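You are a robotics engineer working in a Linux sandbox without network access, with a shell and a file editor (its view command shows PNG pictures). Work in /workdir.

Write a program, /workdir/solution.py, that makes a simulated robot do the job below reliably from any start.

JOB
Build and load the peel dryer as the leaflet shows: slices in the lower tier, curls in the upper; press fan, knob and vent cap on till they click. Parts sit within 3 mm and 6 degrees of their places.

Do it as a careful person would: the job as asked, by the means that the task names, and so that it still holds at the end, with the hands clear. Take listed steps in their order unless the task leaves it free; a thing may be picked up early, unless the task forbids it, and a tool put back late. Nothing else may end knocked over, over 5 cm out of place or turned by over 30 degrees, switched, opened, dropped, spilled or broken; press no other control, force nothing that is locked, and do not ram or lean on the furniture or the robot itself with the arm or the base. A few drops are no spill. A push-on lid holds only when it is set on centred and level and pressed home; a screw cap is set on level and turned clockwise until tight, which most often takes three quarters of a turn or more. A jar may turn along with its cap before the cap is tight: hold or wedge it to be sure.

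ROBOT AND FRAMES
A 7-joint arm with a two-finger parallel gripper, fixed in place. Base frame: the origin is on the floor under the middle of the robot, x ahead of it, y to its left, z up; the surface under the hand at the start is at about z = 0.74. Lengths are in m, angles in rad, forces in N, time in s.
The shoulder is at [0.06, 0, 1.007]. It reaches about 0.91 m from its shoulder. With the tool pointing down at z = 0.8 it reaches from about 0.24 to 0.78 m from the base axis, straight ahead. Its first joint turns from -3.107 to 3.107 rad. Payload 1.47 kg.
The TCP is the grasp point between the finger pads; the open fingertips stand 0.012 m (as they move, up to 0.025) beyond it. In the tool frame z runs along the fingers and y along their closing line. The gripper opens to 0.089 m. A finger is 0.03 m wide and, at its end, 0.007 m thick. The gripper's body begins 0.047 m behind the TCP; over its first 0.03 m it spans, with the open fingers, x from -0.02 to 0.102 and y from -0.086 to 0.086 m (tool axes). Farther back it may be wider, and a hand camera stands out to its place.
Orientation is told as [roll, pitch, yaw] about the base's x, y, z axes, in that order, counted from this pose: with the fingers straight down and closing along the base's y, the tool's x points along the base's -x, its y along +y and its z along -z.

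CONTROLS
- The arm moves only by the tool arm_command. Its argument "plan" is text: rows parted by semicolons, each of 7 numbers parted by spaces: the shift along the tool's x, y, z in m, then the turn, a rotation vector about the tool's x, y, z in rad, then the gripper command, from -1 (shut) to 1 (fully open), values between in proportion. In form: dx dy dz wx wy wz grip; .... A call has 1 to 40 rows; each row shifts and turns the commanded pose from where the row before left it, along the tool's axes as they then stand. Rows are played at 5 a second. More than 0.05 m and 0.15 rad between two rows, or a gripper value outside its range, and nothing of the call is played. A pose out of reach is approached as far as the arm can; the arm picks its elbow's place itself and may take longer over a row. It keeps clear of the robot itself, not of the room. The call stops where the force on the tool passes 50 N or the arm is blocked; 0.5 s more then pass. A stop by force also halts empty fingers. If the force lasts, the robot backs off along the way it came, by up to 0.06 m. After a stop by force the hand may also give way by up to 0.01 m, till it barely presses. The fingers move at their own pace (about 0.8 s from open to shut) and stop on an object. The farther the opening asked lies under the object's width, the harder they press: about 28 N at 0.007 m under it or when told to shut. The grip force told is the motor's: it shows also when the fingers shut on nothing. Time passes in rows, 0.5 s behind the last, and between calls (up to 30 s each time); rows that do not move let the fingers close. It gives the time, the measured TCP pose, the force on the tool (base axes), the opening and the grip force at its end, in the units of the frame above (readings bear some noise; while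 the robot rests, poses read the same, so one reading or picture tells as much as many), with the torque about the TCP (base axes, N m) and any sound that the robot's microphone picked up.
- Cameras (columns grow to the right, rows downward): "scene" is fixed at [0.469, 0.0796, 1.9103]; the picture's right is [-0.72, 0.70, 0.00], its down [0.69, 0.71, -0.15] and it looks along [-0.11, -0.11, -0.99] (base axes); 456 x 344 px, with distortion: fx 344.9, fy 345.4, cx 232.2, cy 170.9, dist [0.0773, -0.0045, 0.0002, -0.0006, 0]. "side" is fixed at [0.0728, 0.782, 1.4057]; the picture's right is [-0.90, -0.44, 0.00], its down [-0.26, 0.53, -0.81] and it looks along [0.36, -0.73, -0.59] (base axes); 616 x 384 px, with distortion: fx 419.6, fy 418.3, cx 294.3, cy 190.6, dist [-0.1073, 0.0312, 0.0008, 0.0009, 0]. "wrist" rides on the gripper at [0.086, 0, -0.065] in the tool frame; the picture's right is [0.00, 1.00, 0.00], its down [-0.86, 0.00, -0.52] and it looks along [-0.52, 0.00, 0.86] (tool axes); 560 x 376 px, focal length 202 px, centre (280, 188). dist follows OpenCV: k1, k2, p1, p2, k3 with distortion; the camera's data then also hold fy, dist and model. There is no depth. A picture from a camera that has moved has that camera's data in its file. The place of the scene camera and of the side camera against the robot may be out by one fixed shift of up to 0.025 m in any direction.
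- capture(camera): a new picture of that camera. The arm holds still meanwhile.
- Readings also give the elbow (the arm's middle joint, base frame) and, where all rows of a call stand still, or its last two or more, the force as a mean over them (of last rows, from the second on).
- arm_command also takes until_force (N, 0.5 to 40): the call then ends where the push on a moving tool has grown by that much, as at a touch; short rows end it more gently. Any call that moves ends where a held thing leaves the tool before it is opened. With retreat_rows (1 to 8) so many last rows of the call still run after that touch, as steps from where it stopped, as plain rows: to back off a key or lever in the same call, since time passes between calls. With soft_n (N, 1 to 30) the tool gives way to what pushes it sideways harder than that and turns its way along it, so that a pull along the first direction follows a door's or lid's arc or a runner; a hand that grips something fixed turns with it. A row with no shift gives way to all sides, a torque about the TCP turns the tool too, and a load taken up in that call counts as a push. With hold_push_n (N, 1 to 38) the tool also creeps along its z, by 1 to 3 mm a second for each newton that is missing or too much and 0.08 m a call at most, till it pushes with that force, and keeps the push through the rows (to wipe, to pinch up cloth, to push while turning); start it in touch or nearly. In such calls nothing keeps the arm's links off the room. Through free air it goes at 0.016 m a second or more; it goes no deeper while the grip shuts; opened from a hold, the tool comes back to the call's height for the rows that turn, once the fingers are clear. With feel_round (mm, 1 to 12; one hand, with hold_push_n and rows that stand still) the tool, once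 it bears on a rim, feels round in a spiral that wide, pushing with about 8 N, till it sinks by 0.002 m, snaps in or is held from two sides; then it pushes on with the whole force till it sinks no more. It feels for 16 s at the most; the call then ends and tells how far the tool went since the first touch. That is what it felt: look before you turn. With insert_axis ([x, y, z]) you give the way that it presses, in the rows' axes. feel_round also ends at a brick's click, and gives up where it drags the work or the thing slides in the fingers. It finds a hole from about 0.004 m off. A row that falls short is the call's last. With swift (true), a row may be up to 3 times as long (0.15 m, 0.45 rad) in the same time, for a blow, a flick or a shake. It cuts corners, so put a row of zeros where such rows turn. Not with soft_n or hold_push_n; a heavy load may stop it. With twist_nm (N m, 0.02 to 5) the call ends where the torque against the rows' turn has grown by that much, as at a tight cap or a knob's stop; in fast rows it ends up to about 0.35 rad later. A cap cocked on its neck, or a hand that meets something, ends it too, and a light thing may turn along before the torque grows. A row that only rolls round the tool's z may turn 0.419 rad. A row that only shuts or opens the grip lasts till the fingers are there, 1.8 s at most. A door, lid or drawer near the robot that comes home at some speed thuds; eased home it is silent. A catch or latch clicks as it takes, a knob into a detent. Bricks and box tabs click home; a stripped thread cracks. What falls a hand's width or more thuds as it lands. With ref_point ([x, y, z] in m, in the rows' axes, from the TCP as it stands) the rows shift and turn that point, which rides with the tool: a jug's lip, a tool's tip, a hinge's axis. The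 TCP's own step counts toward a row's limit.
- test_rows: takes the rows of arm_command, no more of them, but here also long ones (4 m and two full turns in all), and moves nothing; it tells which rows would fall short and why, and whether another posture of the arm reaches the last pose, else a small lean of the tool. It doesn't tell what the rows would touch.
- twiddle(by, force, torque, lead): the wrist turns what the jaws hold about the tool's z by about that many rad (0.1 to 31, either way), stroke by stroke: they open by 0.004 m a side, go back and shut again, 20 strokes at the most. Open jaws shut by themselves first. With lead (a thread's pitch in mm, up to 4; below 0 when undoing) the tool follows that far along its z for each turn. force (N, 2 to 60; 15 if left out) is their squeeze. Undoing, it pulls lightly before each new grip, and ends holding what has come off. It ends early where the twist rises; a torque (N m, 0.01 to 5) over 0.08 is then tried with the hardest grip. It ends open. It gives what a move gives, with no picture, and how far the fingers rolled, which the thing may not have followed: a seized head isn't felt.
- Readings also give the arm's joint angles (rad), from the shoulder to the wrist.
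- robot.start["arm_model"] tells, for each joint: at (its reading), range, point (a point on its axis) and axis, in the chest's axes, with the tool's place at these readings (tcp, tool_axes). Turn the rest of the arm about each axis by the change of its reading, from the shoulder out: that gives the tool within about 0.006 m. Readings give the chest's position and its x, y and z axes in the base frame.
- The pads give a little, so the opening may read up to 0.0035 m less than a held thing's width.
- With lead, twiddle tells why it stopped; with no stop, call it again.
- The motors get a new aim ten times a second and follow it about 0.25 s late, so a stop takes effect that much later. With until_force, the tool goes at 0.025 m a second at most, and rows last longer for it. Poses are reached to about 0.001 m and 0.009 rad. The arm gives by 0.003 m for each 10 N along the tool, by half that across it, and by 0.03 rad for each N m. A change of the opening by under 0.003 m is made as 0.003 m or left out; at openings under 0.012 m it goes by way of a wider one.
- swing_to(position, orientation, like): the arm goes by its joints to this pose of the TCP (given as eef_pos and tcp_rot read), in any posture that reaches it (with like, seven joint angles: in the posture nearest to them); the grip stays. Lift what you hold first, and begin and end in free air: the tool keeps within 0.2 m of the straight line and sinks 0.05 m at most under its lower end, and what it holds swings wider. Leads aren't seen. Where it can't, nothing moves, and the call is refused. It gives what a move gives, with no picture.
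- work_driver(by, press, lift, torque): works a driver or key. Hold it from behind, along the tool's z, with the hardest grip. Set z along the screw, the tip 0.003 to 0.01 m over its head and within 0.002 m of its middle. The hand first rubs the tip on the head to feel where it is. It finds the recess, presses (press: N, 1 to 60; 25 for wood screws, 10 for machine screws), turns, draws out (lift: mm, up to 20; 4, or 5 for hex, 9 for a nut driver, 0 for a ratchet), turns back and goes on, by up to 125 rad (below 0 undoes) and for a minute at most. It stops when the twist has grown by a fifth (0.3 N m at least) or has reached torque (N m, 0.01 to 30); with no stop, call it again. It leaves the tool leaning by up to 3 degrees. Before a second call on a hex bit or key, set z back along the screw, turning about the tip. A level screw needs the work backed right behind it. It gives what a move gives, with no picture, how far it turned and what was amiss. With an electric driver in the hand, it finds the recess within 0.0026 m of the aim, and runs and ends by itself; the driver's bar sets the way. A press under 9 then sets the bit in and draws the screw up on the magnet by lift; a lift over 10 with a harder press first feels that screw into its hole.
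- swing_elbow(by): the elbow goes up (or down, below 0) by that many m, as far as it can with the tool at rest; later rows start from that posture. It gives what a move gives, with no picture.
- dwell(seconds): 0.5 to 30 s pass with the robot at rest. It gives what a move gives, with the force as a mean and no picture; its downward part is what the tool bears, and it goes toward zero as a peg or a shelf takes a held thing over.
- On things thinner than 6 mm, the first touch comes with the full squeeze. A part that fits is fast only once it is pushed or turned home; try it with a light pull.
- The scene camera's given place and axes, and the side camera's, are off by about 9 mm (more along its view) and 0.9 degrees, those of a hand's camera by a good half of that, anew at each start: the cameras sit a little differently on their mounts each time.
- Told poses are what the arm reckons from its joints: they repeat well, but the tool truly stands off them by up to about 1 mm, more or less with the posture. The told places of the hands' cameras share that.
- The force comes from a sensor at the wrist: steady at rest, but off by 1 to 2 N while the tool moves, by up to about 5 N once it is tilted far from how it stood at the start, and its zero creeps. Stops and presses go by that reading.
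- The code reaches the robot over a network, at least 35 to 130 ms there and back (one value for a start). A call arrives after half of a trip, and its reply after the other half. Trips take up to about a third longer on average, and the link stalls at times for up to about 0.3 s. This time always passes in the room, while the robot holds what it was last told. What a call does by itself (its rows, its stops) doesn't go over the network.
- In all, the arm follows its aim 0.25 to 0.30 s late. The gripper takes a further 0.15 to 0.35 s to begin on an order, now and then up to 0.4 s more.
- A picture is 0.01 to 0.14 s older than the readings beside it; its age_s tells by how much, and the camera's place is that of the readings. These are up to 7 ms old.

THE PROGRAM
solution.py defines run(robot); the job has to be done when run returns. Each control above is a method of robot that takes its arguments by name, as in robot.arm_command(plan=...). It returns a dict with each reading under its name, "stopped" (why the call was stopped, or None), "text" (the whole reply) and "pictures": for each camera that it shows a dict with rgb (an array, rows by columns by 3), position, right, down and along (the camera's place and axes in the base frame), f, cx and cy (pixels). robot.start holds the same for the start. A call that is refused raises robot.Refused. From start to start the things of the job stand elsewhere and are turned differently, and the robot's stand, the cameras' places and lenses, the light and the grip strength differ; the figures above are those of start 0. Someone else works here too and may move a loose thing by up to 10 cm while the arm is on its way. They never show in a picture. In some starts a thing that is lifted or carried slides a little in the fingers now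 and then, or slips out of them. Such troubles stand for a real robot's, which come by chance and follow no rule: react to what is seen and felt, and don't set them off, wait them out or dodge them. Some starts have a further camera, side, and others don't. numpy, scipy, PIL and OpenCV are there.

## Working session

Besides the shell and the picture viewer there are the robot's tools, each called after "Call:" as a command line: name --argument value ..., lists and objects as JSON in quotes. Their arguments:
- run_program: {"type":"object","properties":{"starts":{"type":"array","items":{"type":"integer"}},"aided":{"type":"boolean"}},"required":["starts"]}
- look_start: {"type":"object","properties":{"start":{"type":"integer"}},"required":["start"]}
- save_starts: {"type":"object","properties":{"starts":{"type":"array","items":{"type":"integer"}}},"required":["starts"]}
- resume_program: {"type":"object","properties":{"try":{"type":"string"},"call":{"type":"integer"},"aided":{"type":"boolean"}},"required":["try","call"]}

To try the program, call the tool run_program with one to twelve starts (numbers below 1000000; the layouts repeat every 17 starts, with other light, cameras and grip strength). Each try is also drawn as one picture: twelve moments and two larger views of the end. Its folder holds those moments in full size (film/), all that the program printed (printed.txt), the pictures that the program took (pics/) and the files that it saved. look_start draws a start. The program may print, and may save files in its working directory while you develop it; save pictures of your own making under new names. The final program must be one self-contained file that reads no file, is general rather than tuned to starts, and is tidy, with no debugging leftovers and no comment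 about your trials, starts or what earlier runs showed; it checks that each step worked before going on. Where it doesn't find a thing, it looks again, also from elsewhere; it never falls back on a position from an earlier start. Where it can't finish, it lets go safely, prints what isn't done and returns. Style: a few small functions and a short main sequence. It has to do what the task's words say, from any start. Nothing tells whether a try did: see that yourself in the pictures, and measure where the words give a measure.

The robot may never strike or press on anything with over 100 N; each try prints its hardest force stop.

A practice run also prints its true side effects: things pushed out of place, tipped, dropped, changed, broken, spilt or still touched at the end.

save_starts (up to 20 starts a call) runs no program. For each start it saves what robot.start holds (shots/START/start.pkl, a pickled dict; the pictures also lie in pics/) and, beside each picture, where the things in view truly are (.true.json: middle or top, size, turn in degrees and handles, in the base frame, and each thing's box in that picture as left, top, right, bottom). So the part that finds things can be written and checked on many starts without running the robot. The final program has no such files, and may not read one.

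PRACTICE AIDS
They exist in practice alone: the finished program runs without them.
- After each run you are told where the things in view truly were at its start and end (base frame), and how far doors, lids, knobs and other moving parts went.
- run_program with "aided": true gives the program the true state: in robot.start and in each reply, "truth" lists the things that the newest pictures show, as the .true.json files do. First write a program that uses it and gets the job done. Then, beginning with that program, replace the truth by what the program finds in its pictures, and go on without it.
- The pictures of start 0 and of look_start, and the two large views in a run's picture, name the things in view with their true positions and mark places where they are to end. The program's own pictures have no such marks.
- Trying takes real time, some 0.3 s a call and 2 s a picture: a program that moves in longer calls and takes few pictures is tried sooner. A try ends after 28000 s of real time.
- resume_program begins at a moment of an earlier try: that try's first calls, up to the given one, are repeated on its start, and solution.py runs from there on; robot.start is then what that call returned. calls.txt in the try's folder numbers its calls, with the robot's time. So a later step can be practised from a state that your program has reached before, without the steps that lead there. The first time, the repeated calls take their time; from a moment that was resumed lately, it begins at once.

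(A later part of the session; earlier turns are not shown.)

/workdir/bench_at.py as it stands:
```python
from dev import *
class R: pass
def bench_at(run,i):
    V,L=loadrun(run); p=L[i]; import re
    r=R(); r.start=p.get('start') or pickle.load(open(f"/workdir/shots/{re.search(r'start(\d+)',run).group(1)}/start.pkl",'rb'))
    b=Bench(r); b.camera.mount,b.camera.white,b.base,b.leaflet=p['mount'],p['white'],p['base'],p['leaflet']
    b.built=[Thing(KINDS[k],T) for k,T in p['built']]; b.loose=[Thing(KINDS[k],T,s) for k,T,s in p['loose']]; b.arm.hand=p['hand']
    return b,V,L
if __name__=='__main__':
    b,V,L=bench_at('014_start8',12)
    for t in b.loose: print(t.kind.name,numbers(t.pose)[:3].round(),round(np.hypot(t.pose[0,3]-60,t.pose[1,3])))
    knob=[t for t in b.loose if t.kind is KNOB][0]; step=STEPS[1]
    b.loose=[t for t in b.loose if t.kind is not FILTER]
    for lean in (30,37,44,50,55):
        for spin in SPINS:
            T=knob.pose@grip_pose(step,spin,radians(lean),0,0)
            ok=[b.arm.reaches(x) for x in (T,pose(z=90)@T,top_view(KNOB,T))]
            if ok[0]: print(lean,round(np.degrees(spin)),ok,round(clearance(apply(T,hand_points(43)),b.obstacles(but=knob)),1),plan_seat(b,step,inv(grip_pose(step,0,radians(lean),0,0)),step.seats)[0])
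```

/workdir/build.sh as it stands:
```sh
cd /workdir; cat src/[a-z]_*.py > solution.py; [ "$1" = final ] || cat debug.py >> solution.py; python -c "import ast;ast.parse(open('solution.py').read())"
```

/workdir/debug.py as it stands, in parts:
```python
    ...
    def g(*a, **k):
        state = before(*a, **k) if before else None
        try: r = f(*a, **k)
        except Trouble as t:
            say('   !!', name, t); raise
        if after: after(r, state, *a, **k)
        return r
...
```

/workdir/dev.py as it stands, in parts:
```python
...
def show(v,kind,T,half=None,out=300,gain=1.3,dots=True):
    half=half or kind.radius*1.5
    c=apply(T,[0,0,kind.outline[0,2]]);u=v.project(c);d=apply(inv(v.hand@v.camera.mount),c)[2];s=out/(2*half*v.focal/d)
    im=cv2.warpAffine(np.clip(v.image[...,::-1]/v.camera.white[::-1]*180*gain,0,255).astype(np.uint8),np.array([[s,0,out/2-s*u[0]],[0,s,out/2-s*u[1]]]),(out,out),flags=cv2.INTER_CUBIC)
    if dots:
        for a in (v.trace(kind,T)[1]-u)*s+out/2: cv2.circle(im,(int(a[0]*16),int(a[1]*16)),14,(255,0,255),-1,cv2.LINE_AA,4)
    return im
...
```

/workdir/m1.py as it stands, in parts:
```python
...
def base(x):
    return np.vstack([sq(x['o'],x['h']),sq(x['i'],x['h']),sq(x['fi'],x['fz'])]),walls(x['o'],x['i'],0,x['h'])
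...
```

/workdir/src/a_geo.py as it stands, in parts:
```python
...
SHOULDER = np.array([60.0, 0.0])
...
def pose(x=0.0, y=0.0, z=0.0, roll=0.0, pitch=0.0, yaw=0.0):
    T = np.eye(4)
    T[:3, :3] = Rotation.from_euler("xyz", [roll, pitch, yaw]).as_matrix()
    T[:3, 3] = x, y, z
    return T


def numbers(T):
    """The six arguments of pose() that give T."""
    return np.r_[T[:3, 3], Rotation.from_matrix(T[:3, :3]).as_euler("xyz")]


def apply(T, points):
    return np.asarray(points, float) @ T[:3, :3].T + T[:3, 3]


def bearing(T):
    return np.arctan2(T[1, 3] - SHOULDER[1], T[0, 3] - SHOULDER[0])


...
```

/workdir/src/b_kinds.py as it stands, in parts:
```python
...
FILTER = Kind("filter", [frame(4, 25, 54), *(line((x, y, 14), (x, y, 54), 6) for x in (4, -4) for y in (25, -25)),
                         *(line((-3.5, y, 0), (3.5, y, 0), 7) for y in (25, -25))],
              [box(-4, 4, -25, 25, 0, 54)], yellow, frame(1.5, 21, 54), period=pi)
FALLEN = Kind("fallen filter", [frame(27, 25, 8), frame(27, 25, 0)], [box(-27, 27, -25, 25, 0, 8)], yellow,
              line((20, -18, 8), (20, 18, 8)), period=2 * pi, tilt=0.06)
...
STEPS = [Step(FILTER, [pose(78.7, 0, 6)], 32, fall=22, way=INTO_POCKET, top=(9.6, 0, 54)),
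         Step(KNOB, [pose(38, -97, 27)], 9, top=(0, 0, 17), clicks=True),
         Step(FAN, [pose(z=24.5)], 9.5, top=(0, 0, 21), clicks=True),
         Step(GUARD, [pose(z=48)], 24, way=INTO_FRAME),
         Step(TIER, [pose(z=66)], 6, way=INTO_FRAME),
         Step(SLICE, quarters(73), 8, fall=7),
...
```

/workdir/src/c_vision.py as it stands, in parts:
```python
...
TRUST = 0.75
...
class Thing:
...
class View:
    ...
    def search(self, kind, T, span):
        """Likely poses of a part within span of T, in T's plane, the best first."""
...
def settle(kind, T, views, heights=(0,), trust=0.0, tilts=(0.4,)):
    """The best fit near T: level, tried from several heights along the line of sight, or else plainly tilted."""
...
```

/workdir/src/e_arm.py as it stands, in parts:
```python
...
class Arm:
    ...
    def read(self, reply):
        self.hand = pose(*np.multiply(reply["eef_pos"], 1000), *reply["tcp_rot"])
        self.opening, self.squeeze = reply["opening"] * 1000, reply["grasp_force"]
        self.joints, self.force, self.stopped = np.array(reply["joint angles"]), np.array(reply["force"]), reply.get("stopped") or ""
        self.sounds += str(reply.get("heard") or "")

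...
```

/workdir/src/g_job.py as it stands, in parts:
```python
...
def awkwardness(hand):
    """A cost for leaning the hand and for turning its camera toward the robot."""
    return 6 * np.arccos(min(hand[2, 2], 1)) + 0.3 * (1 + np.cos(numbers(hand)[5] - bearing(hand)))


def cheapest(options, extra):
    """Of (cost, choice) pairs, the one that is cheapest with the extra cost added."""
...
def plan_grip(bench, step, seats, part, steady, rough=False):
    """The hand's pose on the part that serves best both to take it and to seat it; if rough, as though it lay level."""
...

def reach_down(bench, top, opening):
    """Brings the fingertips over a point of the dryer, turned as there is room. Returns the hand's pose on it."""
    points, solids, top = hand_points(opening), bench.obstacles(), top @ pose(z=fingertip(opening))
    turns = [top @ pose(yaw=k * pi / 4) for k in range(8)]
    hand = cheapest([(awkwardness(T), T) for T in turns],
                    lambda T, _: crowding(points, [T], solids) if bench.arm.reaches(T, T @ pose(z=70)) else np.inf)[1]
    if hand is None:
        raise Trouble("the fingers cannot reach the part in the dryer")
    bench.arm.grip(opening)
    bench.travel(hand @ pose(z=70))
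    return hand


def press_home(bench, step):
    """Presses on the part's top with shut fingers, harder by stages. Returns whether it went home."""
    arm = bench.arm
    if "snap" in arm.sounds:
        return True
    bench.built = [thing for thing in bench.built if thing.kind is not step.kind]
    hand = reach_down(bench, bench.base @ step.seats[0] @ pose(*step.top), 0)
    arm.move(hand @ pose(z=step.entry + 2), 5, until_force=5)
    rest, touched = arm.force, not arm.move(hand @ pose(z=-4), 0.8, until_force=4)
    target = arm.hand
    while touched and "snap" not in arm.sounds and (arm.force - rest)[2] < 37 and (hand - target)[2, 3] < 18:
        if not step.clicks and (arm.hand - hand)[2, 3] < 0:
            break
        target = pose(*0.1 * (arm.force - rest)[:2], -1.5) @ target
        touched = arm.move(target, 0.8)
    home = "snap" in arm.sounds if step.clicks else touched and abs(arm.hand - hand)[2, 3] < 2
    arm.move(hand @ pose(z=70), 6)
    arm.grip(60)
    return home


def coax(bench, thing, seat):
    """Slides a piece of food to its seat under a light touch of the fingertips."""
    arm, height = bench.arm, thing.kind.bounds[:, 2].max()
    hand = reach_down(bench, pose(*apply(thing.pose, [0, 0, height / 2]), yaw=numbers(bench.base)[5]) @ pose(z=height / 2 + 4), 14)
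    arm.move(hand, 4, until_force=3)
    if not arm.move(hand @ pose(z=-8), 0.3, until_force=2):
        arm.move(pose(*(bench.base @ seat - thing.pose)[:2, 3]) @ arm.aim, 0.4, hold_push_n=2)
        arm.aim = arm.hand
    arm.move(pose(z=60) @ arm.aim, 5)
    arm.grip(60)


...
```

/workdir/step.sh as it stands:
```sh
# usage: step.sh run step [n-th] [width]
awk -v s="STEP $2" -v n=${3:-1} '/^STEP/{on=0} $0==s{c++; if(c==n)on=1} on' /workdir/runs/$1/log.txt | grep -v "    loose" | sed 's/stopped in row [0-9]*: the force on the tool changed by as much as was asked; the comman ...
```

```bash
cd /workdir && python - <<'E'
f='src/g_job.py'; s=open(f).read()
s=s.replace("def reach_down(bench, top, opening):","def reach_down(bench, kind, top, opening):")
s=s.replace("""    turns = [top @ pose(yaw=k * pi / 4) for k in range(8)]
    hand = cheapest([(awkwardness(T), T) for T in turns],""","""    hand = cheapest([(awkwardness(top @ turn), top @ turn) for turn in kind.turns],""")
s=s.replace("reach_down(bench, bench.base @ step.seats[0]","reach_down(bench, step.kind, bench.base @ step.seats[0]")
s=s.replace("""    hand = reach_down(bench, pose(*apply(thing.pose, [0, 0, height / 2]), yaw=numbers(bench.base)[5]) @ pose(z=height / 2 + 4), 14)""",
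"""    hand = reach_down(bench, thing.kind, pose(*apply(thing.pose, [0, 0, height / 2]) + [0, 0, height / 2 + 4]), 14)""")
open(f,'w').write(s)
E
cat > t.py <<'E'
from bench_at import *
import sys
for run in ('018_start0','018_start1','018_start4','018_start8'):
    b,V,L=bench_at(run,10); step=STEPS[0]
    fil=[t for t in b.loose if t.kind is FILTER][0]; b.loose=[]
    print(run,'base',numbers(b.base).round(1)[[0,1]],round(np.degrees(numbers(b.base)[5]-bearing(b.base))),'filter',fil.pose[:2,3].round())
    for f in (0.1,0.6):
        xy=fil.pose[:2,3]*(1-f)+f*b.base[:2,3]; o=[]; t0=time.time()
        for yaw in range(0,360,30):
            P=pose(*xy,748); P=P@pose(yaw=bearing(P)+radians(yaw)); part=Thing(FALLEN,P)
            try:
                H=plan_grip(b,step,step.seats,part,0,True); g=numbers(inv(P)@H); o.append(f'{yaw}:{np.degrees(g[4]):.0f}')
            except Trouble: o.append(f'{yaw}:--')
        print('  r',round(norm(xy-SHOULDER)),' '.join(o),round(time.time()-t0))
b,V,L=bench_at('018_start1',12)
for i in (185,145,109,14,15,16,17):
    v=V[i]; t0=time.time(); S=v.search(FALLEN,pose(520,300,748),110); t1=time.time()-t0
    for T in S[:2]:
        t=settle(FALLEN,T,[v],(0,-8,7)); print(i,round(t1,2),(numbers(t.pose)*[1,1,1,57.3,57.3,57.3]).round(1),round(t.score,2))
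t=settle(FALLEN,pose(530,290,748,yaw=radians(130)),[V[185],V[145]],(0,-4,4),TRUST,(.35,.7)); print((numbers(t.pose)*[1,1,1,57.3,57.3,57.3]).round(1),t.score)
cv2.imwrite('v/a.png',np.hstack([show(V[i],FALLEN,t.pose) for i in (185,145,191,109)]))
E
python t.py
```

```text
018_start0 base [463.7 -20.3] -86 filter [ 567. -430.]
  r 631 0:-10 30:-10 60:0 90:0 120:0 150:0 180:0 210:0 240:0 270:0 300:0 330:-10 6
  r 482 0:-10 30:-20 60:0 90:0 120:0 150:0 180:0 210:10 240:10 270:10 300:-10 330:-10 6
018_start1 base [414.4 376.6] -92 filter [741. 132.]
  r 667 0:0 30:0 60:-10 90:10 120:10 150:10 180:10 210:10 240:10 270:10 300:-10 330:0 6
  r 560 0:-10 30:0 60:0 90:10 120:10 150:0 180:0 210:10 240:10 270:10 300:-10 330:-10 6
018_start4 base [377.7 257.5] 89 filter [774.  94.]
  r 683 0:0 30:0 60:0 90:0 120:0 150:0 180:0 210:0 240:0 270:0 300:0 330:0 6
  r 513 0:-10 30:-30 60:20 90:0 120:0 150:0 180:-20 210:50 240:10 270:10 300:-10 330:-10 6
018_start8 base [538.6 368.9] -74 filter [884. 133.]
  r 805 0:-- 30:-- 60:-- 90:-- 120:-- 150:56 180:56 210:56 240:-- 270:-- 300:-- 330:-- 3
  r 675 0:-- 30:-- 60:-- 90:-- 120:-- 150:-- 180:-- 210:56 240:56 270:-- 300:-- 330:-- 6
185 0.17 [529.4 290.7 746.9   0.    0.  128.3] 0.87
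185 0.17 [500.7 254.3 747.7  -0.   -0.   42.7] 0.19
145 0.17 [530.1 289.6 746.4  -0.   -0.  128.1] 0.89
145 0.17 [503.4 327.8 748.   -0.    0.  -54.4] 0.27
109 0.17 [531.4 289.6 747.1  -0.   -0.  128.2] 0.88
109 0.17 [495.4 261.3 747.7   0.   -0.   44.9] 0.43
14 0.16 [523.3 293.7 740.2   0.   -0.  128.2] 0.87
14 0.16 [ 533.8  341.5  740.    -0.    -0.  -108.7] 0.17
15 0.17 [530.1 290.8 747.9  -0.   -0.  127.7] 0.88
15 0.17 [497.5 257.3 754.9  -0.   -0.   45.8] 0.2
16 0.16 [530.1 291.2 748.   -0.   -0.  127.2] 0.0
16 0.16 [552.1 248.3 740.    0.    0.  109.4] 0.2
17 0.16 [532.8 288.2 740.1  -0.    0.  128.1] 0.88
17 0.16 [490.4 257.7 748.   -0.    0.   42.1] 0.0
[529.7 290.2 747.5  -0.    0.  128.2] 0.8977282361131843
```

```bash
cd /workdir && python - <<'E'
f='src/g_job.py'; s=open(f).read()
s=s.replace("""    return 6 * np.arccos(min(hand[2, 2], 1)) + 0.3 * (1 + np.cos(numbers(hand)[5] - bearing(hand)))""",
"""    lean = np.arccos(min(hand[2, 2], 1))
    return lean * (5 + 2 * lean) + 0.3 * (1 + np.cos(numbers(hand)[5] - bearing(hand))) if lean < 1.25 else np.inf""")
open(f,'w').write(s)
E
python t.py | head -12; sh build.sh
```

```text
018_start0 base [463.7 -20.3] -86 filter [ 567. -430.]
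  r 631 0:-- 30:-- 60:-20 90:30 120:44 150:44 180:44 210:44 240:44 270:37 300:-20 330:-- 5
  r 482 0:-30 30:-30 60:20 90:20 120:37 150:20 180:20 210:44 240:44 270:44 300:37 330:-30 5
018_start1 base [414.4 376.6] -92 filter [741. 132.]
  r 667 0:-- 30:-- 60:-- 90:-30 120:44 150:44 180:44 210:44 240:44 270:-30 300:-- 330:-- 5
  r 560 0:-20 30:-- 60:20 90:20 120:20 150:20 180:20 210:44 240:44 270:44 300:-30 330:-20 5
018_start4 base [377.7 257.5] 89 filter [774.  94.]
  r 683 0:-- 30:-- 60:-- 90:-20 120:44 150:44 180:44 210:44 240:44 270:-20 300:-- 330:-- 5
  r 513 0:-20 30:-30 60:20 90:20 120:20 150:20 180:30 210:44 240:44 270:44 300:-30 330:-30 5
018_start8 base [538.6 368.9] -74 filter [884. 133.]
  r 805 0:-- 30:-- 60:-- 90:-- 120:-- 150:56 180:56 210:56 240:-- 270:-- 300:-- 330:-- 3
  r 675 0:-- 30:-- 60:-- 90:-- 120:-- 150:-- 180:-- 210:56 240:56 270:-- 300:-- 330:-- 5
```

Call:
run_program --starts '[1,2,3,5,6,7,9,10]' --aided true

```text
start 1: the program ran to its end; ended at 1270 s after 608 calls; force stops 0; side effects: dryer slice0 broken; picture: runs/021_start1/film.png
truly, at the start (base frame, m): peel dryer base middle [0.403, 0.353, 0.776], turned -45.0 degrees; air filter middle [0.742, 0.132, 0.775], turned -45.0 degrees; fan guard middle [0.171, 0.371, 0.756], turned 144.0 degrees; drying tier middle [0.036, 0.51, 0.768], turned 49.0 degrees; mandarin slice middle [0.424, 0.161, 0.759], turned -45.0 degrees; mandarin slice middle [0.48, 0.104, 0.759], turned -45.0 degrees; mandarin slice middle [0.537, 0.047, 0.759], turned -45.0 degrees; mandarin slice middle [0.593, -0.009, 0.759], turned -45.0 degrees; drying tier middle [0.309, 0.523, 0.768], turned -45.0 degrees; peel curl middle [0.398, 0.069, 0.756], turned -35.0 degrees;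 peel curl middle [0.571, -0.082, 0.756], turned 37.0 degrees; peel curl middle [0.498, 0.189, 0.759], turned 94.0 degrees; peel curl middle [0.548, 0.15, 0.759], turned -36.0 degrees; dryer lid middle [0.159, 0.675, 0.759], turned -51.0 degrees; fan middle [0.568, 0.332, 0.758], turned -56.0 degrees; vent cap middle [0.706, 0.18, 0.758], turned -103.0 degrees
truly, at the end (base frame, m): peel dryer base middle [0.403, 0.353, 0.776], turned -45.0 degrees; air filter middle [0.47, 0.321, 0.773], turned -45.0 degrees; fan guard middle [0.414, 0.377, 0.796], turned 135.0 degrees; drying tier middle [0.416, 0.377, 0.86], turned 45.0 degrees; mandarin slice middle [0.416, 0.42, 0.816], turned 14.0 degrees; mandarin slice middle [0.46, 0.376, 0.816], turned -59.0 degrees; mandarin slice middle [0.415, 0.331, 0.816], turned 59.0 degrees; mandarin slice middle [0.504, 0.216, 0.752], turned 111.0 degrees; drying tier middle [0.416, 0.376, 0.826], turned -45.0 degrees; peel curl middle [0.371, 0.377, 0.857], turned -64.0 degrees; peel curl middle [0.46, 0.376, 0.857], turned 85.0 degrees; peel curl middle [0.416, 0.421, 0.857], turned -147.0 degrees; peel curl middle [0.415, 0.334, 0.857], turned 111.0 degrees; dryer lid middle [0.415, 0.377, 0.885], turned -45.0 degrees; fan middle [0.414, 0.376, 0.775], turned 19.0 degrees; vent cap middle [0.415, 0.377, 0.897], turned -73.0 degrees
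Trying again: the part slipped out of the fingers.
Trying again: the slice has moved.
Trying again: the slice has moved.
Trying again: the slice has moved.
SKIP the slice could not be fitted
Trying again: the part slipped out of the fingers.
The dryer is built and loaded.
real 1624 cpu 342 pics 139

start 2: the program ran to its end; ended at 1081 s after 549 calls; force stops 0; side effects: none; picture: runs/021_start2/film.png
truly, at the start (base frame, m): peel dryer base middle [0.53, 0.006, 0.776], turned -92.0 degrees; air filter middle [0.618, -0.381, 0.775], turned -90.0 degrees; fan guard middle [0.372, 0.197, 0.756], turned -10.0 degrees; drying tier middle [0.394, 0.438, 0.768], turned 25.0 degrees; mandarin slice middle [0.413, -0.136, 0.759], turned -90.0 degrees; mandarin slice middle [0.413, -0.216, 0.759], turned -90.0 degrees; mandarin slice middle [0.413, -0.296, 0.759], turned -90.0 degrees; mandarin slice middle [0.413, -0.376, 0.759], turned -90.0 degrees; drying tier middle [0.589, 0.209, 0.768], turned -90.0 degrees; peel curl middle [0.549, -0.211, 0.759], turned -79.0 degrees; peel curl middle [0.351, -0.329, 0.759], turned -85.0 degrees; peel curl middle [0.49, -0.276, 0.759], turned 70.0 degrees; peel curl middle [0.491, -0.363, 0.759], turned -163.0 degrees; dryer lid middle [0.635, 0.394, 0.759], turned 77.0 degrees; fan middle [0.562, -0.14, 0.758], turned 7.0 degrees; vent cap middle [0.782, -0.281, 0.75], turned 97.0 degrees
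truly, at the end (base frame, m): peel dryer base middle [0.53, 0.006, 0.776], turned -92.0 degrees; air filter middle [0.551, -0.065, 0.773], turned -92.0 degrees; fan guard middle [0.555, 0.013, 0.796], turned -3.0 degrees; drying tier middle [0.555, 0.012, 0.826], turned -2.0 degrees; mandarin slice middle [0.588, 0.04, 0.816], turned -16.0 degrees; mandarin slice middle [0.585, -0.02, 0.816], turned -107.0 degrees; mandarin slice middle [0.521, -0.018, 0.816], turned -48.0 degrees; mandarin slice middle [0.525, 0.044, 0.816], turned -105.0 degrees; drying tier middle [0.555, 0.011, 0.86], turned -92.0 degrees; peel curl middle [0.588, 0.041, 0.857], turned -7.0 degrees; peel curl middle [0.525, 0.042, 0.857], turned -87.0 degrees; peel curl middle [0.523, -0.018, 0.857], turned 149.0 degrees; peel curl middle [0.585, -0.021, 0.857], turned -163.0 degrees; dryer lid middle [0.555, 0.012, 0.885], turned 88.0 degrees; fan middle [0.554, 0.013, 0.775], turned 95.0 degrees; vent cap middle [0.555, 0.012, 0.897], turned -81.0 degrees
Trying again: the tier has moved.
Trying again: the fingers missed the cap.
The dryer is built and loaded.
real 1453 cpu 272 pics 119

start 3: the program ran to its end; ended at 1067 s after 520 calls; force stops 0; side effects: none; picture: runs/021_start3/film.png
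truly, at the start (base frame, m): peel dryer base middle [0.422, 0.018, 0.776], turned -89.0 degrees; air filter middle [0.568, -0.381, 0.775], turned -90.0 degrees; fan guard middle [0.367, 0.196, 0.756], turned -91.0 degrees; drying tier middle [0.325, 0.395, 0.768], turned -91.0 degrees; mandarin slice middle [0.363, -0.136, 0.759], turned -90.0 degrees; mandarin slice middle [0.363, -0.216, 0.759], turned -90.0 degrees; mandarin slice middle [0.363, -0.296, 0.759], turned -90.0 degrees; mandarin slice middle [0.363, -0.376, 0.759], turned -90.0 degrees; drying tier middle [0.537, 0.193, 0.768], turned -91.0 degrees; peel curl middle [0.296, -0.249, 0.759], turned -32.0 degrees; peel curl middle [0.469, -0.216, 0.759], turned -20.0 degrees; peel curl middle [0.481, -0.281, 0.759], turned -97.0 degrees; peel curl middle [0.482, -0.39, 0.759], turned 74.0 degrees; dryer lid middle [0.612, 0.373, 0.759], turned 84.0 degrees; fan middle [0.704, -0.287, 0.75], turned -149.0 degrees; vent cap middle [0.548, -0.27, 0.758], turned -170.0 degrees
truly, at the end (base frame, m): peel dryer base middle [0.422, 0.018, 0.776], turned -89.0 degrees; air filter middle [0.448, -0.051, 0.773], turned -89.0 degrees; fan guard middle [0.446, 0.027, 0.796], turned -88.0 degrees; drying tier middle [0.445, 0.027, 0.86], turned -178.0 degrees; mandarin slice middle [0.476, 0.058, 0.816], turned 16.0 degrees; mandarin slice middle [0.416, -0.005, 0.816], turned 15.0 degrees; mandarin slice middle [0.477, -0.003, 0.816], turned -88.0 degrees; mandarin slice middle [0.414, 0.058, 0.816], turned -88.0 degrees; drying tier middle [0.446, 0.027, 0.826], turned -88.0 degrees; peel curl middle [0.475, 0.059, 0.857], turned 55.0 degrees; peel curl middle [0.476, -0.003, 0.857], turned -33.0 degrees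; peel curl middle [0.415, -0.004, 0.857], turned -19.0 degrees; peel curl middle [0.411, 0.058, 0.857], turned 78.0 degrees; dryer lid middle [0.444, 0.028, 0.885], turned 92.0 degrees; fan middle [0.446, 0.027, 0.775], turned -56.0 degrees; vent cap middle [0.444, 0.028, 0.897], turned -134.0 degrees
Trying again: the part slipped out of the fingers.
The dryer is built and loaded.
real 1412 cpu 264 pics 115

start 5: the program ran to its end; ended at 1074 s after 537 calls; force stops 0; side effects: none; picture: runs/021_start5/film.png
truly, at the start (base frame, m): peel dryer base middle [0.372, 0.326, 0.776], turned -44.0 degrees; air filter middle [0.742, 0.132, 0.775], turned -45.0 degrees; fan guard middle [0.175, 0.373, 0.756], turned -148.0 degrees; drying tier middle [0.066, 0.514, 0.768], turned -44.0 degrees; mandarin slice middle [0.424, 0.161, 0.759], turned -45.0 degrees; mandarin slice middle [0.48, 0.104, 0.759], turned -45.0 degrees; mandarin slice middle [0.537, 0.047, 0.759], turned -45.0 degrees; mandarin slice middle [0.593, -0.009, 0.759], turned -45.0 degrees; drying tier middle [0.307, 0.516, 0.768], turned -44.0 degrees; peel curl middle [0.394, 0.07, 0.755], turned 24.0 degrees; peel curl middle [0.532, 0.166, 0.759], turned 82.0 degrees; peel curl middle [0.601, 0.094, 0.759], turned 128.0 degrees; peel curl middle [0.694, 0.083, 0.759], turned -168.0 degrees; dryer lid middle [0.234, 0.688, 0.759], turned 155.0 degrees; fan middle [0.818, 0.288, 0.75], turned -123.0 degrees; vent cap middle [0.716, 0.282, 0.75], turned -117.0 degrees
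truly, at the end (base frame, m): peel dryer base middle [0.358, 0.336, 0.776], turned -43.0 degrees; air filter middle [0.426, 0.305, 0.773], turned -43.0 degrees; fan guard middle [0.369, 0.359, 0.796], turned -133.0 degrees; drying tier middle [0.37, 0.359, 0.86], turned -43.0 degrees; mandarin slice middle [0.369, 0.401, 0.816], turned 15.0 degrees; mandarin slice middle [0.415, 0.36, 0.816], turned -57.0 degrees; mandarin slice middle [0.372, 0.315, 0.816], turned 60.0 degrees; mandarin slice middle [0.325, 0.358, 0.816], turned -43.0 degrees; drying tier middle [0.369, 0.359, 0.826], turned -43.0 degrees; peel curl middle [0.372, 0.315, 0.857], turned -67.0 degrees; peel curl middle [0.369, 0.402, 0.857], turned 158.0 degrees; peel curl middle [0.414, 0.36, 0.857], turned 115.0 degrees; peel curl middle [0.326, 0.357, 0.857], turned 180.0 degrees; dryer lid middle [0.369, 0.359, 0.885], turned 137.0 degrees; fan middle [0.368, 0.359, 0.775], turned -167.0 degrees; vent cap middle [0.369, 0.359, 0.897], turned -10.0 degrees
Trying again: the part slipped out of the fingers.
Trying again: the fingers met something on the way to the curl.
The dryer is built and loaded.
real 1460 cpu 271 pics 120

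start 6: the program ran to its end; ended at 1062 s after 516 calls; force stops 0; side effects: none; picture: runs/021_start6/film.png
truly, at the start (base frame, m): peel dryer base middle [0.485, -0.035, 0.776], turned -90.0 degrees; air filter middle [0.555, -0.427, 0.775], turned -89.0 degrees; fan guard middle [0.368, 0.151, 0.756], turned 80.0 degrees; drying tier middle [0.346, 0.331, 0.768], turned -87.0 degrees; mandarin slice middle [0.347, -0.185, 0.759], turned -89.0 degrees; mandarin slice middle [0.348, -0.265, 0.759], turned -89.0 degrees; mandarin slice middle [0.349, -0.345, 0.759], turned -89.0 degrees; mandarin slice middle [0.35, -0.425, 0.759], turned -89.0 degrees; drying tier middle [0.526, 0.171, 0.768], turned -87.0 degrees; peel curl middle [0.418, -0.175, 0.759], turned -58.0 degrees; peel curl middle [0.468, -0.281, 0.759], turned 159.0 degrees; peel curl middle [0.474, -0.35, 0.759], turned -104.0 degrees; peel curl middle [0.47, -0.455, 0.759], turned 115.0 degrees; dryer lid middle [0.511, 0.368, 0.759], turned 173.0 degrees; fan middle [0.665, -0.347, 0.75], turned -110.0 degrees; vent cap middle [0.545, -0.185, 0.758], turned 21.0 degrees
truly, at the end (base frame, m): peel dryer base middle [0.485, -0.035, 0.776], turned -90.0 degrees; air filter middle [0.51, -0.106, 0.773], turned -90.0 degrees; fan guard middle [0.509, -0.027, 0.796], turned 90.0 degrees; drying tier middle [0.507, -0.028, 0.86], turned -180.0 degrees; mandarin slice middle [0.542, -0.064, 0.818], turned -142.0 degrees; mandarin slice middle [0.348, -0.265, 0.759], turned -89.0 degrees; mandarin slice middle [0.349, -0.345, 0.759], turned -89.0 degrees; mandarin slice middle [0.35, -0.425, 0.759], turned -89.0 degrees; drying tier middle [0.508, -0.028, 0.826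], turned -90.0 degrees; peel curl middle [0.476, 0.002, 0.857], turned -28.0 degrees; peel curl middle [0.538, 0.004, 0.857], turned -126.0 degrees; peel curl middle [0.539, -0.06, 0.857], turned -87.0 degrees; peel curl middle [0.477, -0.06, 0.857], turned -155.0 degrees; dryer lid middle [0.506, -0.028, 0.885], turned 90.0 degrees; fan middle [0.509, -0.027, 0.775], turned -125.0 degrees; vent cap middle [0.506, -0.028, 0.897], turned 85.0 degrees
Trying again: the slice is no longer in the fingers.
SKIP the slice could not be fitted
The dryer is built and loaded.
real 1445 cpu 257 pics 106

start 7: the program ran to its end; ended at 1039 s after 515 calls; force stops 0; side effects: none; picture: runs/021_start7/film.png
truly, at the start (base frame, m): peel dryer base middle [0.428, 0.373, 0.776], turned -40.0 degrees; air filter middle [0.749, 0.122, 0.775], turned -42.0 degrees; fan guard middle [0.172, 0.368, 0.756], turned 130.0 degrees; drying tier middle [0.075, 0.567, 0.768], turned 159.0 degrees; mandarin slice middle [0.429, 0.136, 0.759], turned -42.0 degrees; mandarin slice middle [0.489, 0.082, 0.759], turned -42.0 degrees; mandarin slice middle [0.548, 0.028, 0.759], turned -42.0 degrees; mandarin slice middle [0.607, -0.026, 0.759], turned -42.0 degrees; drying tier middle [0.304, 0.517, 0.768], turned -46.0 degrees; peel curl middle [0.515, 0.24, 0.759], turned -77.0 degrees; peel curl middle [0.588, 0.095, 0.759], turned 7.0 degrees; peel curl middle [0.556, -0.076, 0.759], turned 66.0 degrees; peel curl middle [0.38, 0.098, 0.759], turned -54.0 degrees; dryer lid middle [0.217, 0.735, 0.757], turned 108.0 degrees; fan middle [0.571, 0.288, 0.758], turned -42.0 degrees; vent cap middle [0.709, 0.288, 0.75], turned 103.0 degrees
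truly, at the end (base frame, m): peel dryer base middle [0.428, 0.373, 0.776], turned -40.0 degrees; air filter middle [0.497, 0.346, 0.773], turned -40.0 degrees; fan guard middle [0.438, 0.396, 0.796], turned 140.0 degrees; drying tier middle [0.438, 0.395, 0.86], turned 140.0 degrees; mandarin slice middle [0.481, 0.4, 0.816], turned -51.0 degrees; mandarin slice middle [0.435, 0.439, 0.816], turned 39.0 degrees; mandarin slice middle [0.394, 0.392, 0.816], turned -23.0 degrees; mandarin slice middle [0.443, 0.353, 0.816], turned 53.0 degrees; drying tier middle [0.438, 0.396, 0.826], turned -40.0 degrees; peel curl middle [0.396, 0.391, 0.857], turned -72.0 degrees; peel curl middle [0.435, 0.438, 0.857], turned 87.0 degrees; peel curl middle [0.44, 0.35, 0.857], turned 174.0 degrees; peel curl middle [0.483, 0.398, 0.857], turned -51.0 degrees; dryer lid middle [0.437, 0.395, 0.885], turned 50.0 degrees; fan middle [0.437, 0.396, 0.775], turned -67.0 degrees; vent cap middle [0.437, 0.395, 0.897], turned -163.0 degrees
The dryer is built and loaded.
real 1418 cpu 257 pics 108

start 9: the program ran to its end; ended at 1246 s after 598 calls; force stops 0; side effects: none; picture: runs/021_start9/film.png
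truly, at the start (base frame, m): peel dryer base middle [0.525, 0.06, 0.776], turned -90.0 degrees; air filter middle [0.569, -0.325, 0.775], turned -89.0 degrees; fan guard middle [0.374, 0.257, 0.756], turned -90.0 degrees; drying tier middle [0.349, 0.478, 0.768], turned -45.0 degrees; mandarin slice middle [0.362, -0.082, 0.759], turned -89.0 degrees; mandarin slice middle [0.363, -0.162, 0.759], turned -89.0 degrees; mandarin slice middle [0.364, -0.242, 0.759], turned -89.0 degrees; mandarin slice middle [0.364, -0.322, 0.759], turned -89.0 degrees; drying tier middle [0.522, 0.248, 0.768], turned -90.0 degrees; peel curl middle [0.286, -0.083, 0.757], turned -97.0 degrees; peel curl middle [0.467, -0.121, 0.759], turned 3.0 degrees; peel curl middle [0.475, -0.182, 0.759], turned -144.0 degrees; peel curl middle [0.297, -0.183, 0.759], turned -5.0 degrees; dryer lid middle [0.576, 0.453, 0.759], turned 136.0 degrees; fan middle [0.596, -0.104, 0.758], turned 2.0 degrees; vent cap middle [0.59, -0.173, 0.758], turned 4.0 degrees
truly, at the end (base frame, m): peel dryer base middle [0.525, 0.06, 0.776], turned -90.0 degrees; air filter middle [0.549, -0.011, 0.773], turned -90.0 degrees; fan guard middle [0.548, 0.068, 0.796], turned -90.0 degrees; drying tier middle [0.55, 0.067, 0.86], turned -90.0 degrees; mandarin slice middle [0.517, 0.036, 0.816], turned 31.0 degrees; mandarin slice middle [0.581, 0.096, 0.816], turned -45.0 degrees; mandarin slice middle [0.581, 0.036, 0.816], turned -102.0 degrees; mandarin slice middle [0.518, 0.098, 0.816], turned -92.0 degrees; drying tier middle [0.55, 0.067, 0.826], turned -90.0 degrees; peel curl middle [0.286, -0.083, 0.757], turned -97.0 degrees; peel curl middle [0.581, 0.099, 0.857], turned 92.0 degrees; peel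 curl middle [0.519, 0.036, 0.857], turned -70.0 degrees; peel curl middle [0.58, 0.036, 0.857], turned 70.0 degrees; dryer lid middle [0.549, 0.067, 0.885], turned 90.0 degrees; fan middle [0.549, 0.068, 0.775], turned 47.0 degrees; vent cap middle [0.549, 0.067, 0.897], turned 18.0 degrees
Trying again: there is no way to grip the curl.
Trying again: there is no way to grip the curl.
Trying again: there is no way to grip the curl.
Trying again: there is no way to grip the curl.
Trying again: there is no way to grip the curl.
Trying again: there is no way to grip the curl.
SKIP the curl could not be fitted
The dryer is built and loaded.
real 1555 cpu 334 pics 134

start 10: the program ran to its end; ended at 1496 s after 722 calls; force stops 0; side effects: dryer slice1 broken; dryer slice2 broken; picture: runs/021_start10/film.png
truly, at the start (base frame, m): peel dryer base middle [0.487, -0.045, 0.776], turned -89.0 degrees; air filter middle [0.568, -0.431, 0.775], turned -90.0 degrees; fan guard middle [0.33, 0.136, 0.756], turned 85.0 degrees; drying tier middle [0.367, 0.357, 0.768], turned 107.0 degrees; mandarin slice middle [0.363, -0.186, 0.759], turned -90.0 degrees; mandarin slice middle [0.363, -0.266, 0.759], turned -90.0 degrees; mandarin slice middle [0.363, -0.346, 0.759], turned -90.0 degrees; mandarin slice middle [0.363, -0.426, 0.759], turned -90.0 degrees; drying tier middle [0.538, 0.151, 0.768], turned -90.0 degrees; peel curl middle [0.438, -0.424, 0.759], turned 9.0 degrees; peel curl middle [0.487, -0.24, 0.759], turned 33.0 degrees; peel curl middle [0.468, -0.345, 0.759], turned 50.0 degrees; peel curl middle [0.283, -0.252, 0.756], turned -51.0 degrees; dryer lid middle [0.549, 0.328, 0.759], turned 5.0 degrees; fan middle [0.731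, -0.344, 0.75], turned 178.0 degrees; vent cap middle [0.587, -0.247, 0.758], turned -93.0 degrees
truly, at the end (base frame, m): peel dryer base middle [0.487, -0.045, 0.776], turned -89.0 degrees; air filter middle [0.512, -0.115, 0.773], turned -88.0 degrees; fan guard middle [0.51, -0.036, 0.796], turned 1.0 degrees; drying tier middle [0.511, -0.037, 0.86], turned 91.0 degrees; mandarin slice middle [0.544, -0.068, 0.816], turned -103.0 degrees; mandarin slice middle [0.362, -0.264, 0.759], turned -88.0 degrees; mandarin slice middle [0.481, -0.007, 0.816], turned -103.0 degrees; mandarin slice middle [0.363, -0.426, 0.759], turned -90.0 degrees; drying tier middle [0.511, -0.038, 0.826], turned -89.0 degrees; peel curl middle [0.541, -0.006, 0.857], turned 86.0 degrees; peel curl middle [0.543, -0.068, 0.857], turned 19.0 degrees; peel curl middle [0.478, -0.005, 0.857], turned 52.0 degrees; peel curl middle [0.48, -0.069, 0.857], turned 26.0 degrees; dryer lid middle [0.51, -0.037, 0.885], turned 1.0 degrees; fan middle [0.511, -0.037, 0.775], turned -149.0 degrees; vent cap middle [0.51, -0.037, 0.897], turned -60.0 degrees
Trying again: the fingers met something on the way to the knob.
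Trying again: the fingers met something on the way to the knob.
Trying again: the fingers met something on the way to the knob.
Trying again: the fingers met something on the way to the knob.
Trying again: the fingers met something on the way to the knob.
Trying again: the fingers met something on the way to the knob.
SKIP the knob could not be fitted
Trying again: the dryer is not clearly seen.
Trying again: the dryer is not clearly seen.
Trying again: the fingers missed the slice.
Trying again: the slice is no longer in the fingers.
Trying again: the slice has moved.
Trying again: the fingers missed the slice.
Trying again: the fingers missed the slice.
Trying again: the fingers missed the slice.
Trying again: the fingers missed the slice.
SKIP the slice could not be fitted
The dryer is built and loaded.
real 1820 cpu 435 pics 166
```

```bash
cd /workdir; grep -h drift runs/021_start*/log.txt | awk 'NR%6==0' | cut -c1-120 | head -30; sh step.sh 021_start1 slice 1 170 | sed -n '/!!/,$p' | grep -v "grip plan\|track\| grip " | head -70
```

```text
      drift [-0.2, 0.0, -0.2] [-0.25, 0.01, 0.26, -0.0, -0.07, 0.0, 0.05]
      drift [-0.1, -0.4, -0.7] [-0.48, 0.01, 0.49, -0.0, -0.03, 0.0, 0.02]
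      drift [-0.2, -0.1, -1.5] [0.19, -0.0, -0.19, -0.0, -0.01, 0.0, 0.01]
      drift [-0.6, -0.5, -0.7] [-0.32, -0.01, 0.32, -0.0, 0.06, 0.0, -0.04]
      drift [0.5, 0.3, 0.4] [0.23, -0.01, -0.22, 0.0, -0.04, 0.0, 0.03]
      drift [0.6, 0.4, -1.1] [0.31, -0.0, -0.31, 0.0, 0.01, -0.0, -0.0]
      drift [-0.1, -0.4, 0.5] [-0.27, 0.01, 0.28, -0.0, -0.04, -0.0, 0.04]
      drift [0.2, 0.6, 0.7] [-0.14, -0.0, 0.13, 0.0, 0.05, -0.0, -0.03]
      drift [0.5, -0.4, -0.2] [-0.15, -0.01, 0.15, 0.0, 0.07, -0.0, -0.05]
      drift [0.5, -0.1, -0.6] [-0.24, -0.01, 0.22, 0.0, 0.11, 0.01, -0.09]
      drift [-4.8, 4.8, -2.0] [-0.15, -0.01, 0.2, 0.01, 0.26, -0.0, -0.2]
      drift [0.2, -0.0, -0.5] [-0.26, 0.0, 0.27, 0.0, -0.03, 0.0, 0.02]
      drift [0.3, 0.9, -0.4] [-0.5, -0.01, 0.49, 0.0, 0.05, 0.01, -0.04]
      drift [0.4, -0.2, 0.1] [-0.17, -0.0, 0.18, -0.0, 0.07, 0.01, -0.05]
      drift [0.2, -0.1, -0.7] [-0.24, -0.01, 0.22, -0.0, 0.06, 0.0, -0.04]
      drift [-0.3, -0.4, 0.6] [-0.12, 0.01, 0.12, -0.0, -0.03, 0.0, 0.02]
      drift [0.2, -0.0, -0.7] [-0.35, 0.02, 0.39, -0.01, -0.16, 0.01, 0.11]
      drift [-0.2, 0.5, 0.2] [-0.37, 0.02, 0.42, -0.0, -0.14, 0.01, 0.1]
      drift [0.3, -0.8, -0.3] [-0.21, 0.0, 0.22, 0.0, -0.04, 0.0, 0.03]
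      drift [-0.2, 0.2, -1.1] [-0.35, 0.0, 0.35, -0.0, -0.02, 0.0, 0.02]
      drift [0.4, 0.8, -0.1] [-0.18, -0.0, 0.18, 0.0, 0.01, -0.0, -0.01]
   !! seat_part the part slipped out of the fingers
  recover call 322
  let_go call 322
    pic 62 call 327 t 665.1 [458.8,165.5,927.0,0.1,11.5,-157.5]
    pic 63 call 329 t 667.8 [523.8,117.6,926.9,0.2,11.4,-94.5]
    pic 64 call 331 t 672.1 [471.4,245.4,926.8,-0.1,11.3,139.7]
    hunt [529.9,195.0,799.6] [('slice',[535.0,169.5,750.2,-28.3,-11.7,10.0],0.8)]
    pic 65 call 333 t 681.5 [380.7,340.2,963.5,0.0,11.7,-133.5]
    pic 66 call 335 t 682.9 [439.8,402.1,932.8,-0.1,11.3,-133.2]
  inspect 3 built; awry [] loose [] true [[0.5,0.7,-0.9],[1.5,1.4,-0.7],[0.5,0.5,-0.9]]
  take call 335
    pic 67 call 337 t 692.9 [507.7,203.5,924.0,0.2,-0.2,130.0]
    pic 68 call 340 t 700.5 [535.9,164.0,818.8,0.2,-0.2,117.4]
   !! take the slice has moved
  recover call 340
  let_go call 340
    pic 69 call 345 t 708.5 [380.5,340.7,962.8,0.2,11.3,-133.0]
    pic 70 call 347 t 709.9 [438.9,402.4,933.1,0.1,11.2,-133.2]
  inspect 3 built; awry [[1.5,-0.5,0.1,-4.8,-12.2,-1.6]] loose [] true [[0.6,0.7,-1.6],[1.5,1.3,-1.4],[0.5,0.5,-1.6]]
  coax call 347
      move (4,) 3N True left [-0.4,0.1,0.4] F [0.5,-0.7,-0.3]
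       TOUCH [0.1,-0.6,0.3] [0.08,0.02,0.0]
      move (0.3,) 2N False left [0.1,0.3,-2.3] F [0.1,-0.6,0.3]
      move (0.4,) {'hold_push_n': 2} True left [-0.9,0.5,-0.1] F [0.2,-1.9,3.1]
    pic 71 call 356 t 734.8 [380.1,340.1,963.3,0.3,11.5,-133.2]
    pic 72 call 358 t 736.2 [439.4,403.0,933.1,0.2,11.3,-133.2]
  inspect 3 built; awry [] loose [] true [[0.5,0.4,-0.7],[1.4,1.2,-0.5],[0.6,0.2,-0.7]]
  take call 358
    pic 73 call 360 t 747.5 [508.9,211.1,918.8,0.2,-0.1,121.5]
    pic 74 call 363 t 754.4 [535.0,168.8,813.6,-0.1,0.0,124.0]
   !! take the slice has moved
  recover call 363
  let_go call 363
    pic 75 call 368 t 762.4 [381.1,340.1,962.9,-0.3,11.6,-133.5]
    pic 76 call 370 t 763.8 [439.0,402.3,932.1,-0.3,11.4,-133.5]
  inspect 3 built; awry [] loose [] true [[0.8,0.5,-1.2],[1.8,1.2,-0.9],[0.8,0.3,-1.2]]
  take call 370
    pic 77 call 372 t 774.8 [507.6,210.0,920.7,0.1,-0.1,124.1]
    pic 78 call 375 t 782.0 [536.3,168.9,815.8,0.3,-0.2,124.3]
   !! take the slice has moved
  recover call 375
  let_go call 375
    pic 79 call 380 t 789.9 [380.8,340.5,963.0,0.3,11.3,-133.4]
    pic 80 call 382 t 791.3 [439.2,402.8,933.4,0.2,11.2,-133.5]
  inspect 3 built; awry [] loose [] true [[0.4,0.5,-0.9],[1.4,1.1,-0.7],[0.4,0.3,-0.9]]
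   !! carry_out the slice could not be fitted
```

```bash
cd /workdir && sh step.sh 021_start6 slice 1 190 | grep -v "track" | head -75
```

```text
STEP slice
  take call 211
    grip plan [10.6,-2.8,25.3,-0.0,0.0,165.0] part [346.6,-185.1,754.9,-0.0,0.0,-0.0] cpu 5.7
    pic 38 call 213 t 408.8 [308.9,-175.7,930.0,-0.2,0.2,164.8]
      grip 59 -> 59.2 0.0
    grip plan [-14.1,3.8,21.9,0.7,15.1,165.7] part [345.4,-184.4,754.7,4.5,14.5,-1.1] cpu 4.4
    pic 39 call 216 t 418.8 [337.2,-181.4,824.7,-0.2,0.1,163.9]
    grip plan [-10.6,2.8,25.3,0.0,0.0,165.0] part [347.5,-184.9,755.2,0.0,0.0,-1.1] cpu 2.8
      move (2.5,) 5N True left [0.1,-0.4,-0.1] F [-0.2,-0.6,0.3]
      grip 46.7 -> 46.4 19.2
       stopped in row 1: the held thing left the tool; the commanded pose is now the measured one [0.2,-0.5,0.5] [0.06,0.0,0.0]
  seat_part call 221
      drift [0.2,-0.8,-0.1] [-0.28,0.0,0.28,0.0,-0.01,0.0,0.0]
    pic 40 call 224 t 438.0 [510.6,-27.9,904.9,-0.1,0.3,135.0]
   !! watch_held the slice is no longer in the fingers
   !! seat_part the slice is no longer in the fingers
  recover call 224
  let_go call 224
      grip 53.5 -> 53.6 0.1
    pic 41 call 229 t 444.5 [441.2,-30.4,1017.1,0.1,11.6,175.7]
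    pic 42 call 231 t 447.1 [478.3,-102.4,1016.5,0.1,11.6,-121.6]
    pic 43 call 233 t 451.3 [489.1,34.2,1016.9,0.0,11.6,112.5]
    hunt [518.3,-36.3,889.7] [('slice',[548.1,-66.4,816.7,-0.0,-0.0,-0.0],0.9)]
    pic 44 call 235 t 461.0 [459.3,-23.7,962.7,-0.1,11.7,176.6]
    pic 45 call 237 t 462.3 [543.4,-29.7,932.6,-0.1,11.5,176.5]
  inspect 1 built; awry [[8.8,8.7,0.0,0.0,-0.0,0.0]] loose [] true [[-9.6,7.7,-0.9]]
  coax call 237
      grip 14 -> 13.7 0.1
      move (4,) 3N True left [-0.5,-0.5,-0.1] F [0.1,-0.8,0.1]
       TOUCH [0.0,-0.5,0.6] [0.06,0.0,0.02]
      move (0.3,) 2N False left [-0.4,-0.2,-6.3] F [0.0,-0.5,0.6]
      move (0.4,) {'hold_push_n': 2} True left [1.1,0.1,0.6] F [0.8,-1.2,1.8]
      grip 60 -> 60.4 0.1
    pic 46 call 246 t 489.1 [458.6,-24.5,962.6,0.0,11.4,176.8]
    pic 47 call 248 t 490.4 [544.2,-30.1,933.0,0.0,11.1,176.7]
  inspect 1 built; awry [[6.0,5.3,0.0,0.0,-0.0,-0.0]] loose [] true [[-5.4,5.4,0.0]]
  coax call 248
      grip 14 -> 14.4 0.0
      move (4,) 3N True left [-0.1,-0.3,0.1] F [0.4,-1.0,-0.1]
       TOUCH [-0.2,-0.6,0.6] [0.05,-0.01,0.01]
      move (0.3,) 2N False left [-0.1,-0.0,-6.3] F [-0.2,-0.6,0.6]
      move (0.4,) {'hold_push_n': 2} True left [0.9,-0.2,0.6] F [0.6,-1.6,2.5]
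      grip 60 -> 59.5 0.1
    pic 48 call 257 t 514.8 [458.2,-23.5,962.9,0.0,11.5,176.5]
    pic 49 call 259 t 516.1 [543.7,-28.5,932.6,0.0,11.2,176.5]
  inspect 1 built; awry [[5.9,5.3,0.0,0.0,-0.0,-0.0]] loose [] true [[-5.7,5.2,0.1]]
  coax call 259
      grip 14 -> 14.4 0.0
      move (4,) 3N True left [-0.3,-0.4,0.5] F [0.2,-0.4,-0.2]
       TOUCH [0.3,-0.8,-0.2] [0.1,0.03,0.01]
      move (0.3,) 2N False left [-0.5,-0.3,-6.0] F [0.3,-0.8,-0.2]
      move (0.4,) {'hold_push_n': 2} True left [1.5,0.4,0.8] F [-0.1,-0.9,2.0]
      grip 60 -> 59.5 0.0
    pic 50 call 268 t 541.6 [457.7,-23.7,962.5,0.1,11.6,176.6]
    pic 51 call 270 t 543.0 [542.9,-28.2,932.8,0.0,11.3,176.6]
  inspect 1 built; awry [[6.2,4.6,0.0,-0.0,-0.0,-0.0]] loose [] true [[-4.7,5.4,-0.0]]
  coax call 270
      grip 14 -> 13.9 0.0
      move (4,) 3N True left [-0.0,0.1,0.7] F [0.2,-1.0,-0.2]
       TOUCH [0.3,-0.6,0.7] [0.09,0.09,0.01]
      move (0.3,) 2N False left [-0.1,0.4,-5.5] F [0.3,-0.6,0.7]
      move (0.4,) {'hold_push_n': 2} True left [-0.3,-0.8,0.5] F [0.4,-1.3,0.5]
      grip 60 -> 60.0 0.1
    pic 52 call 279 t 568.0 [457.7,-22.9,963.2,-0.1,11.7,176.8]
    pic 53 call 281 t 569.3 [543.2,-28.4,932.7,-0.1,11.4,176.7]
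  inspect 1 built; awry [[6.0,4.4,0.0,0.0,-0.0,-0.0]] loose [] true [[-4.9,5.5,0.2]]
  coax call 281
      grip 14 -> 13.7 0.0
      move (4,) 3N True left [0.1,-0.1,0.2] F [0.3,-0.7,-0.2]
       TOUCH [0.2,-0.8,0.1] [0.09,0.07,0.0]
      move (0.3,) 2N False left [0.0,0.2,-5.7] F [0.2,-0.8,0.1]
      move (0.4,) {'hold_push_n': 2} True left [-1.0,0.6,0.4] F [1.0,-1.9,1.5]
      grip 60 -> 59.5 0.1
    pic 54 call 290 t 593.9 [457.0,-23.2,962.8,0.0,11.4,176.5]
    pic 55 call 292 t 595.4 [543.1,-28.8,932.5,0.0,11.1,176.5]
```

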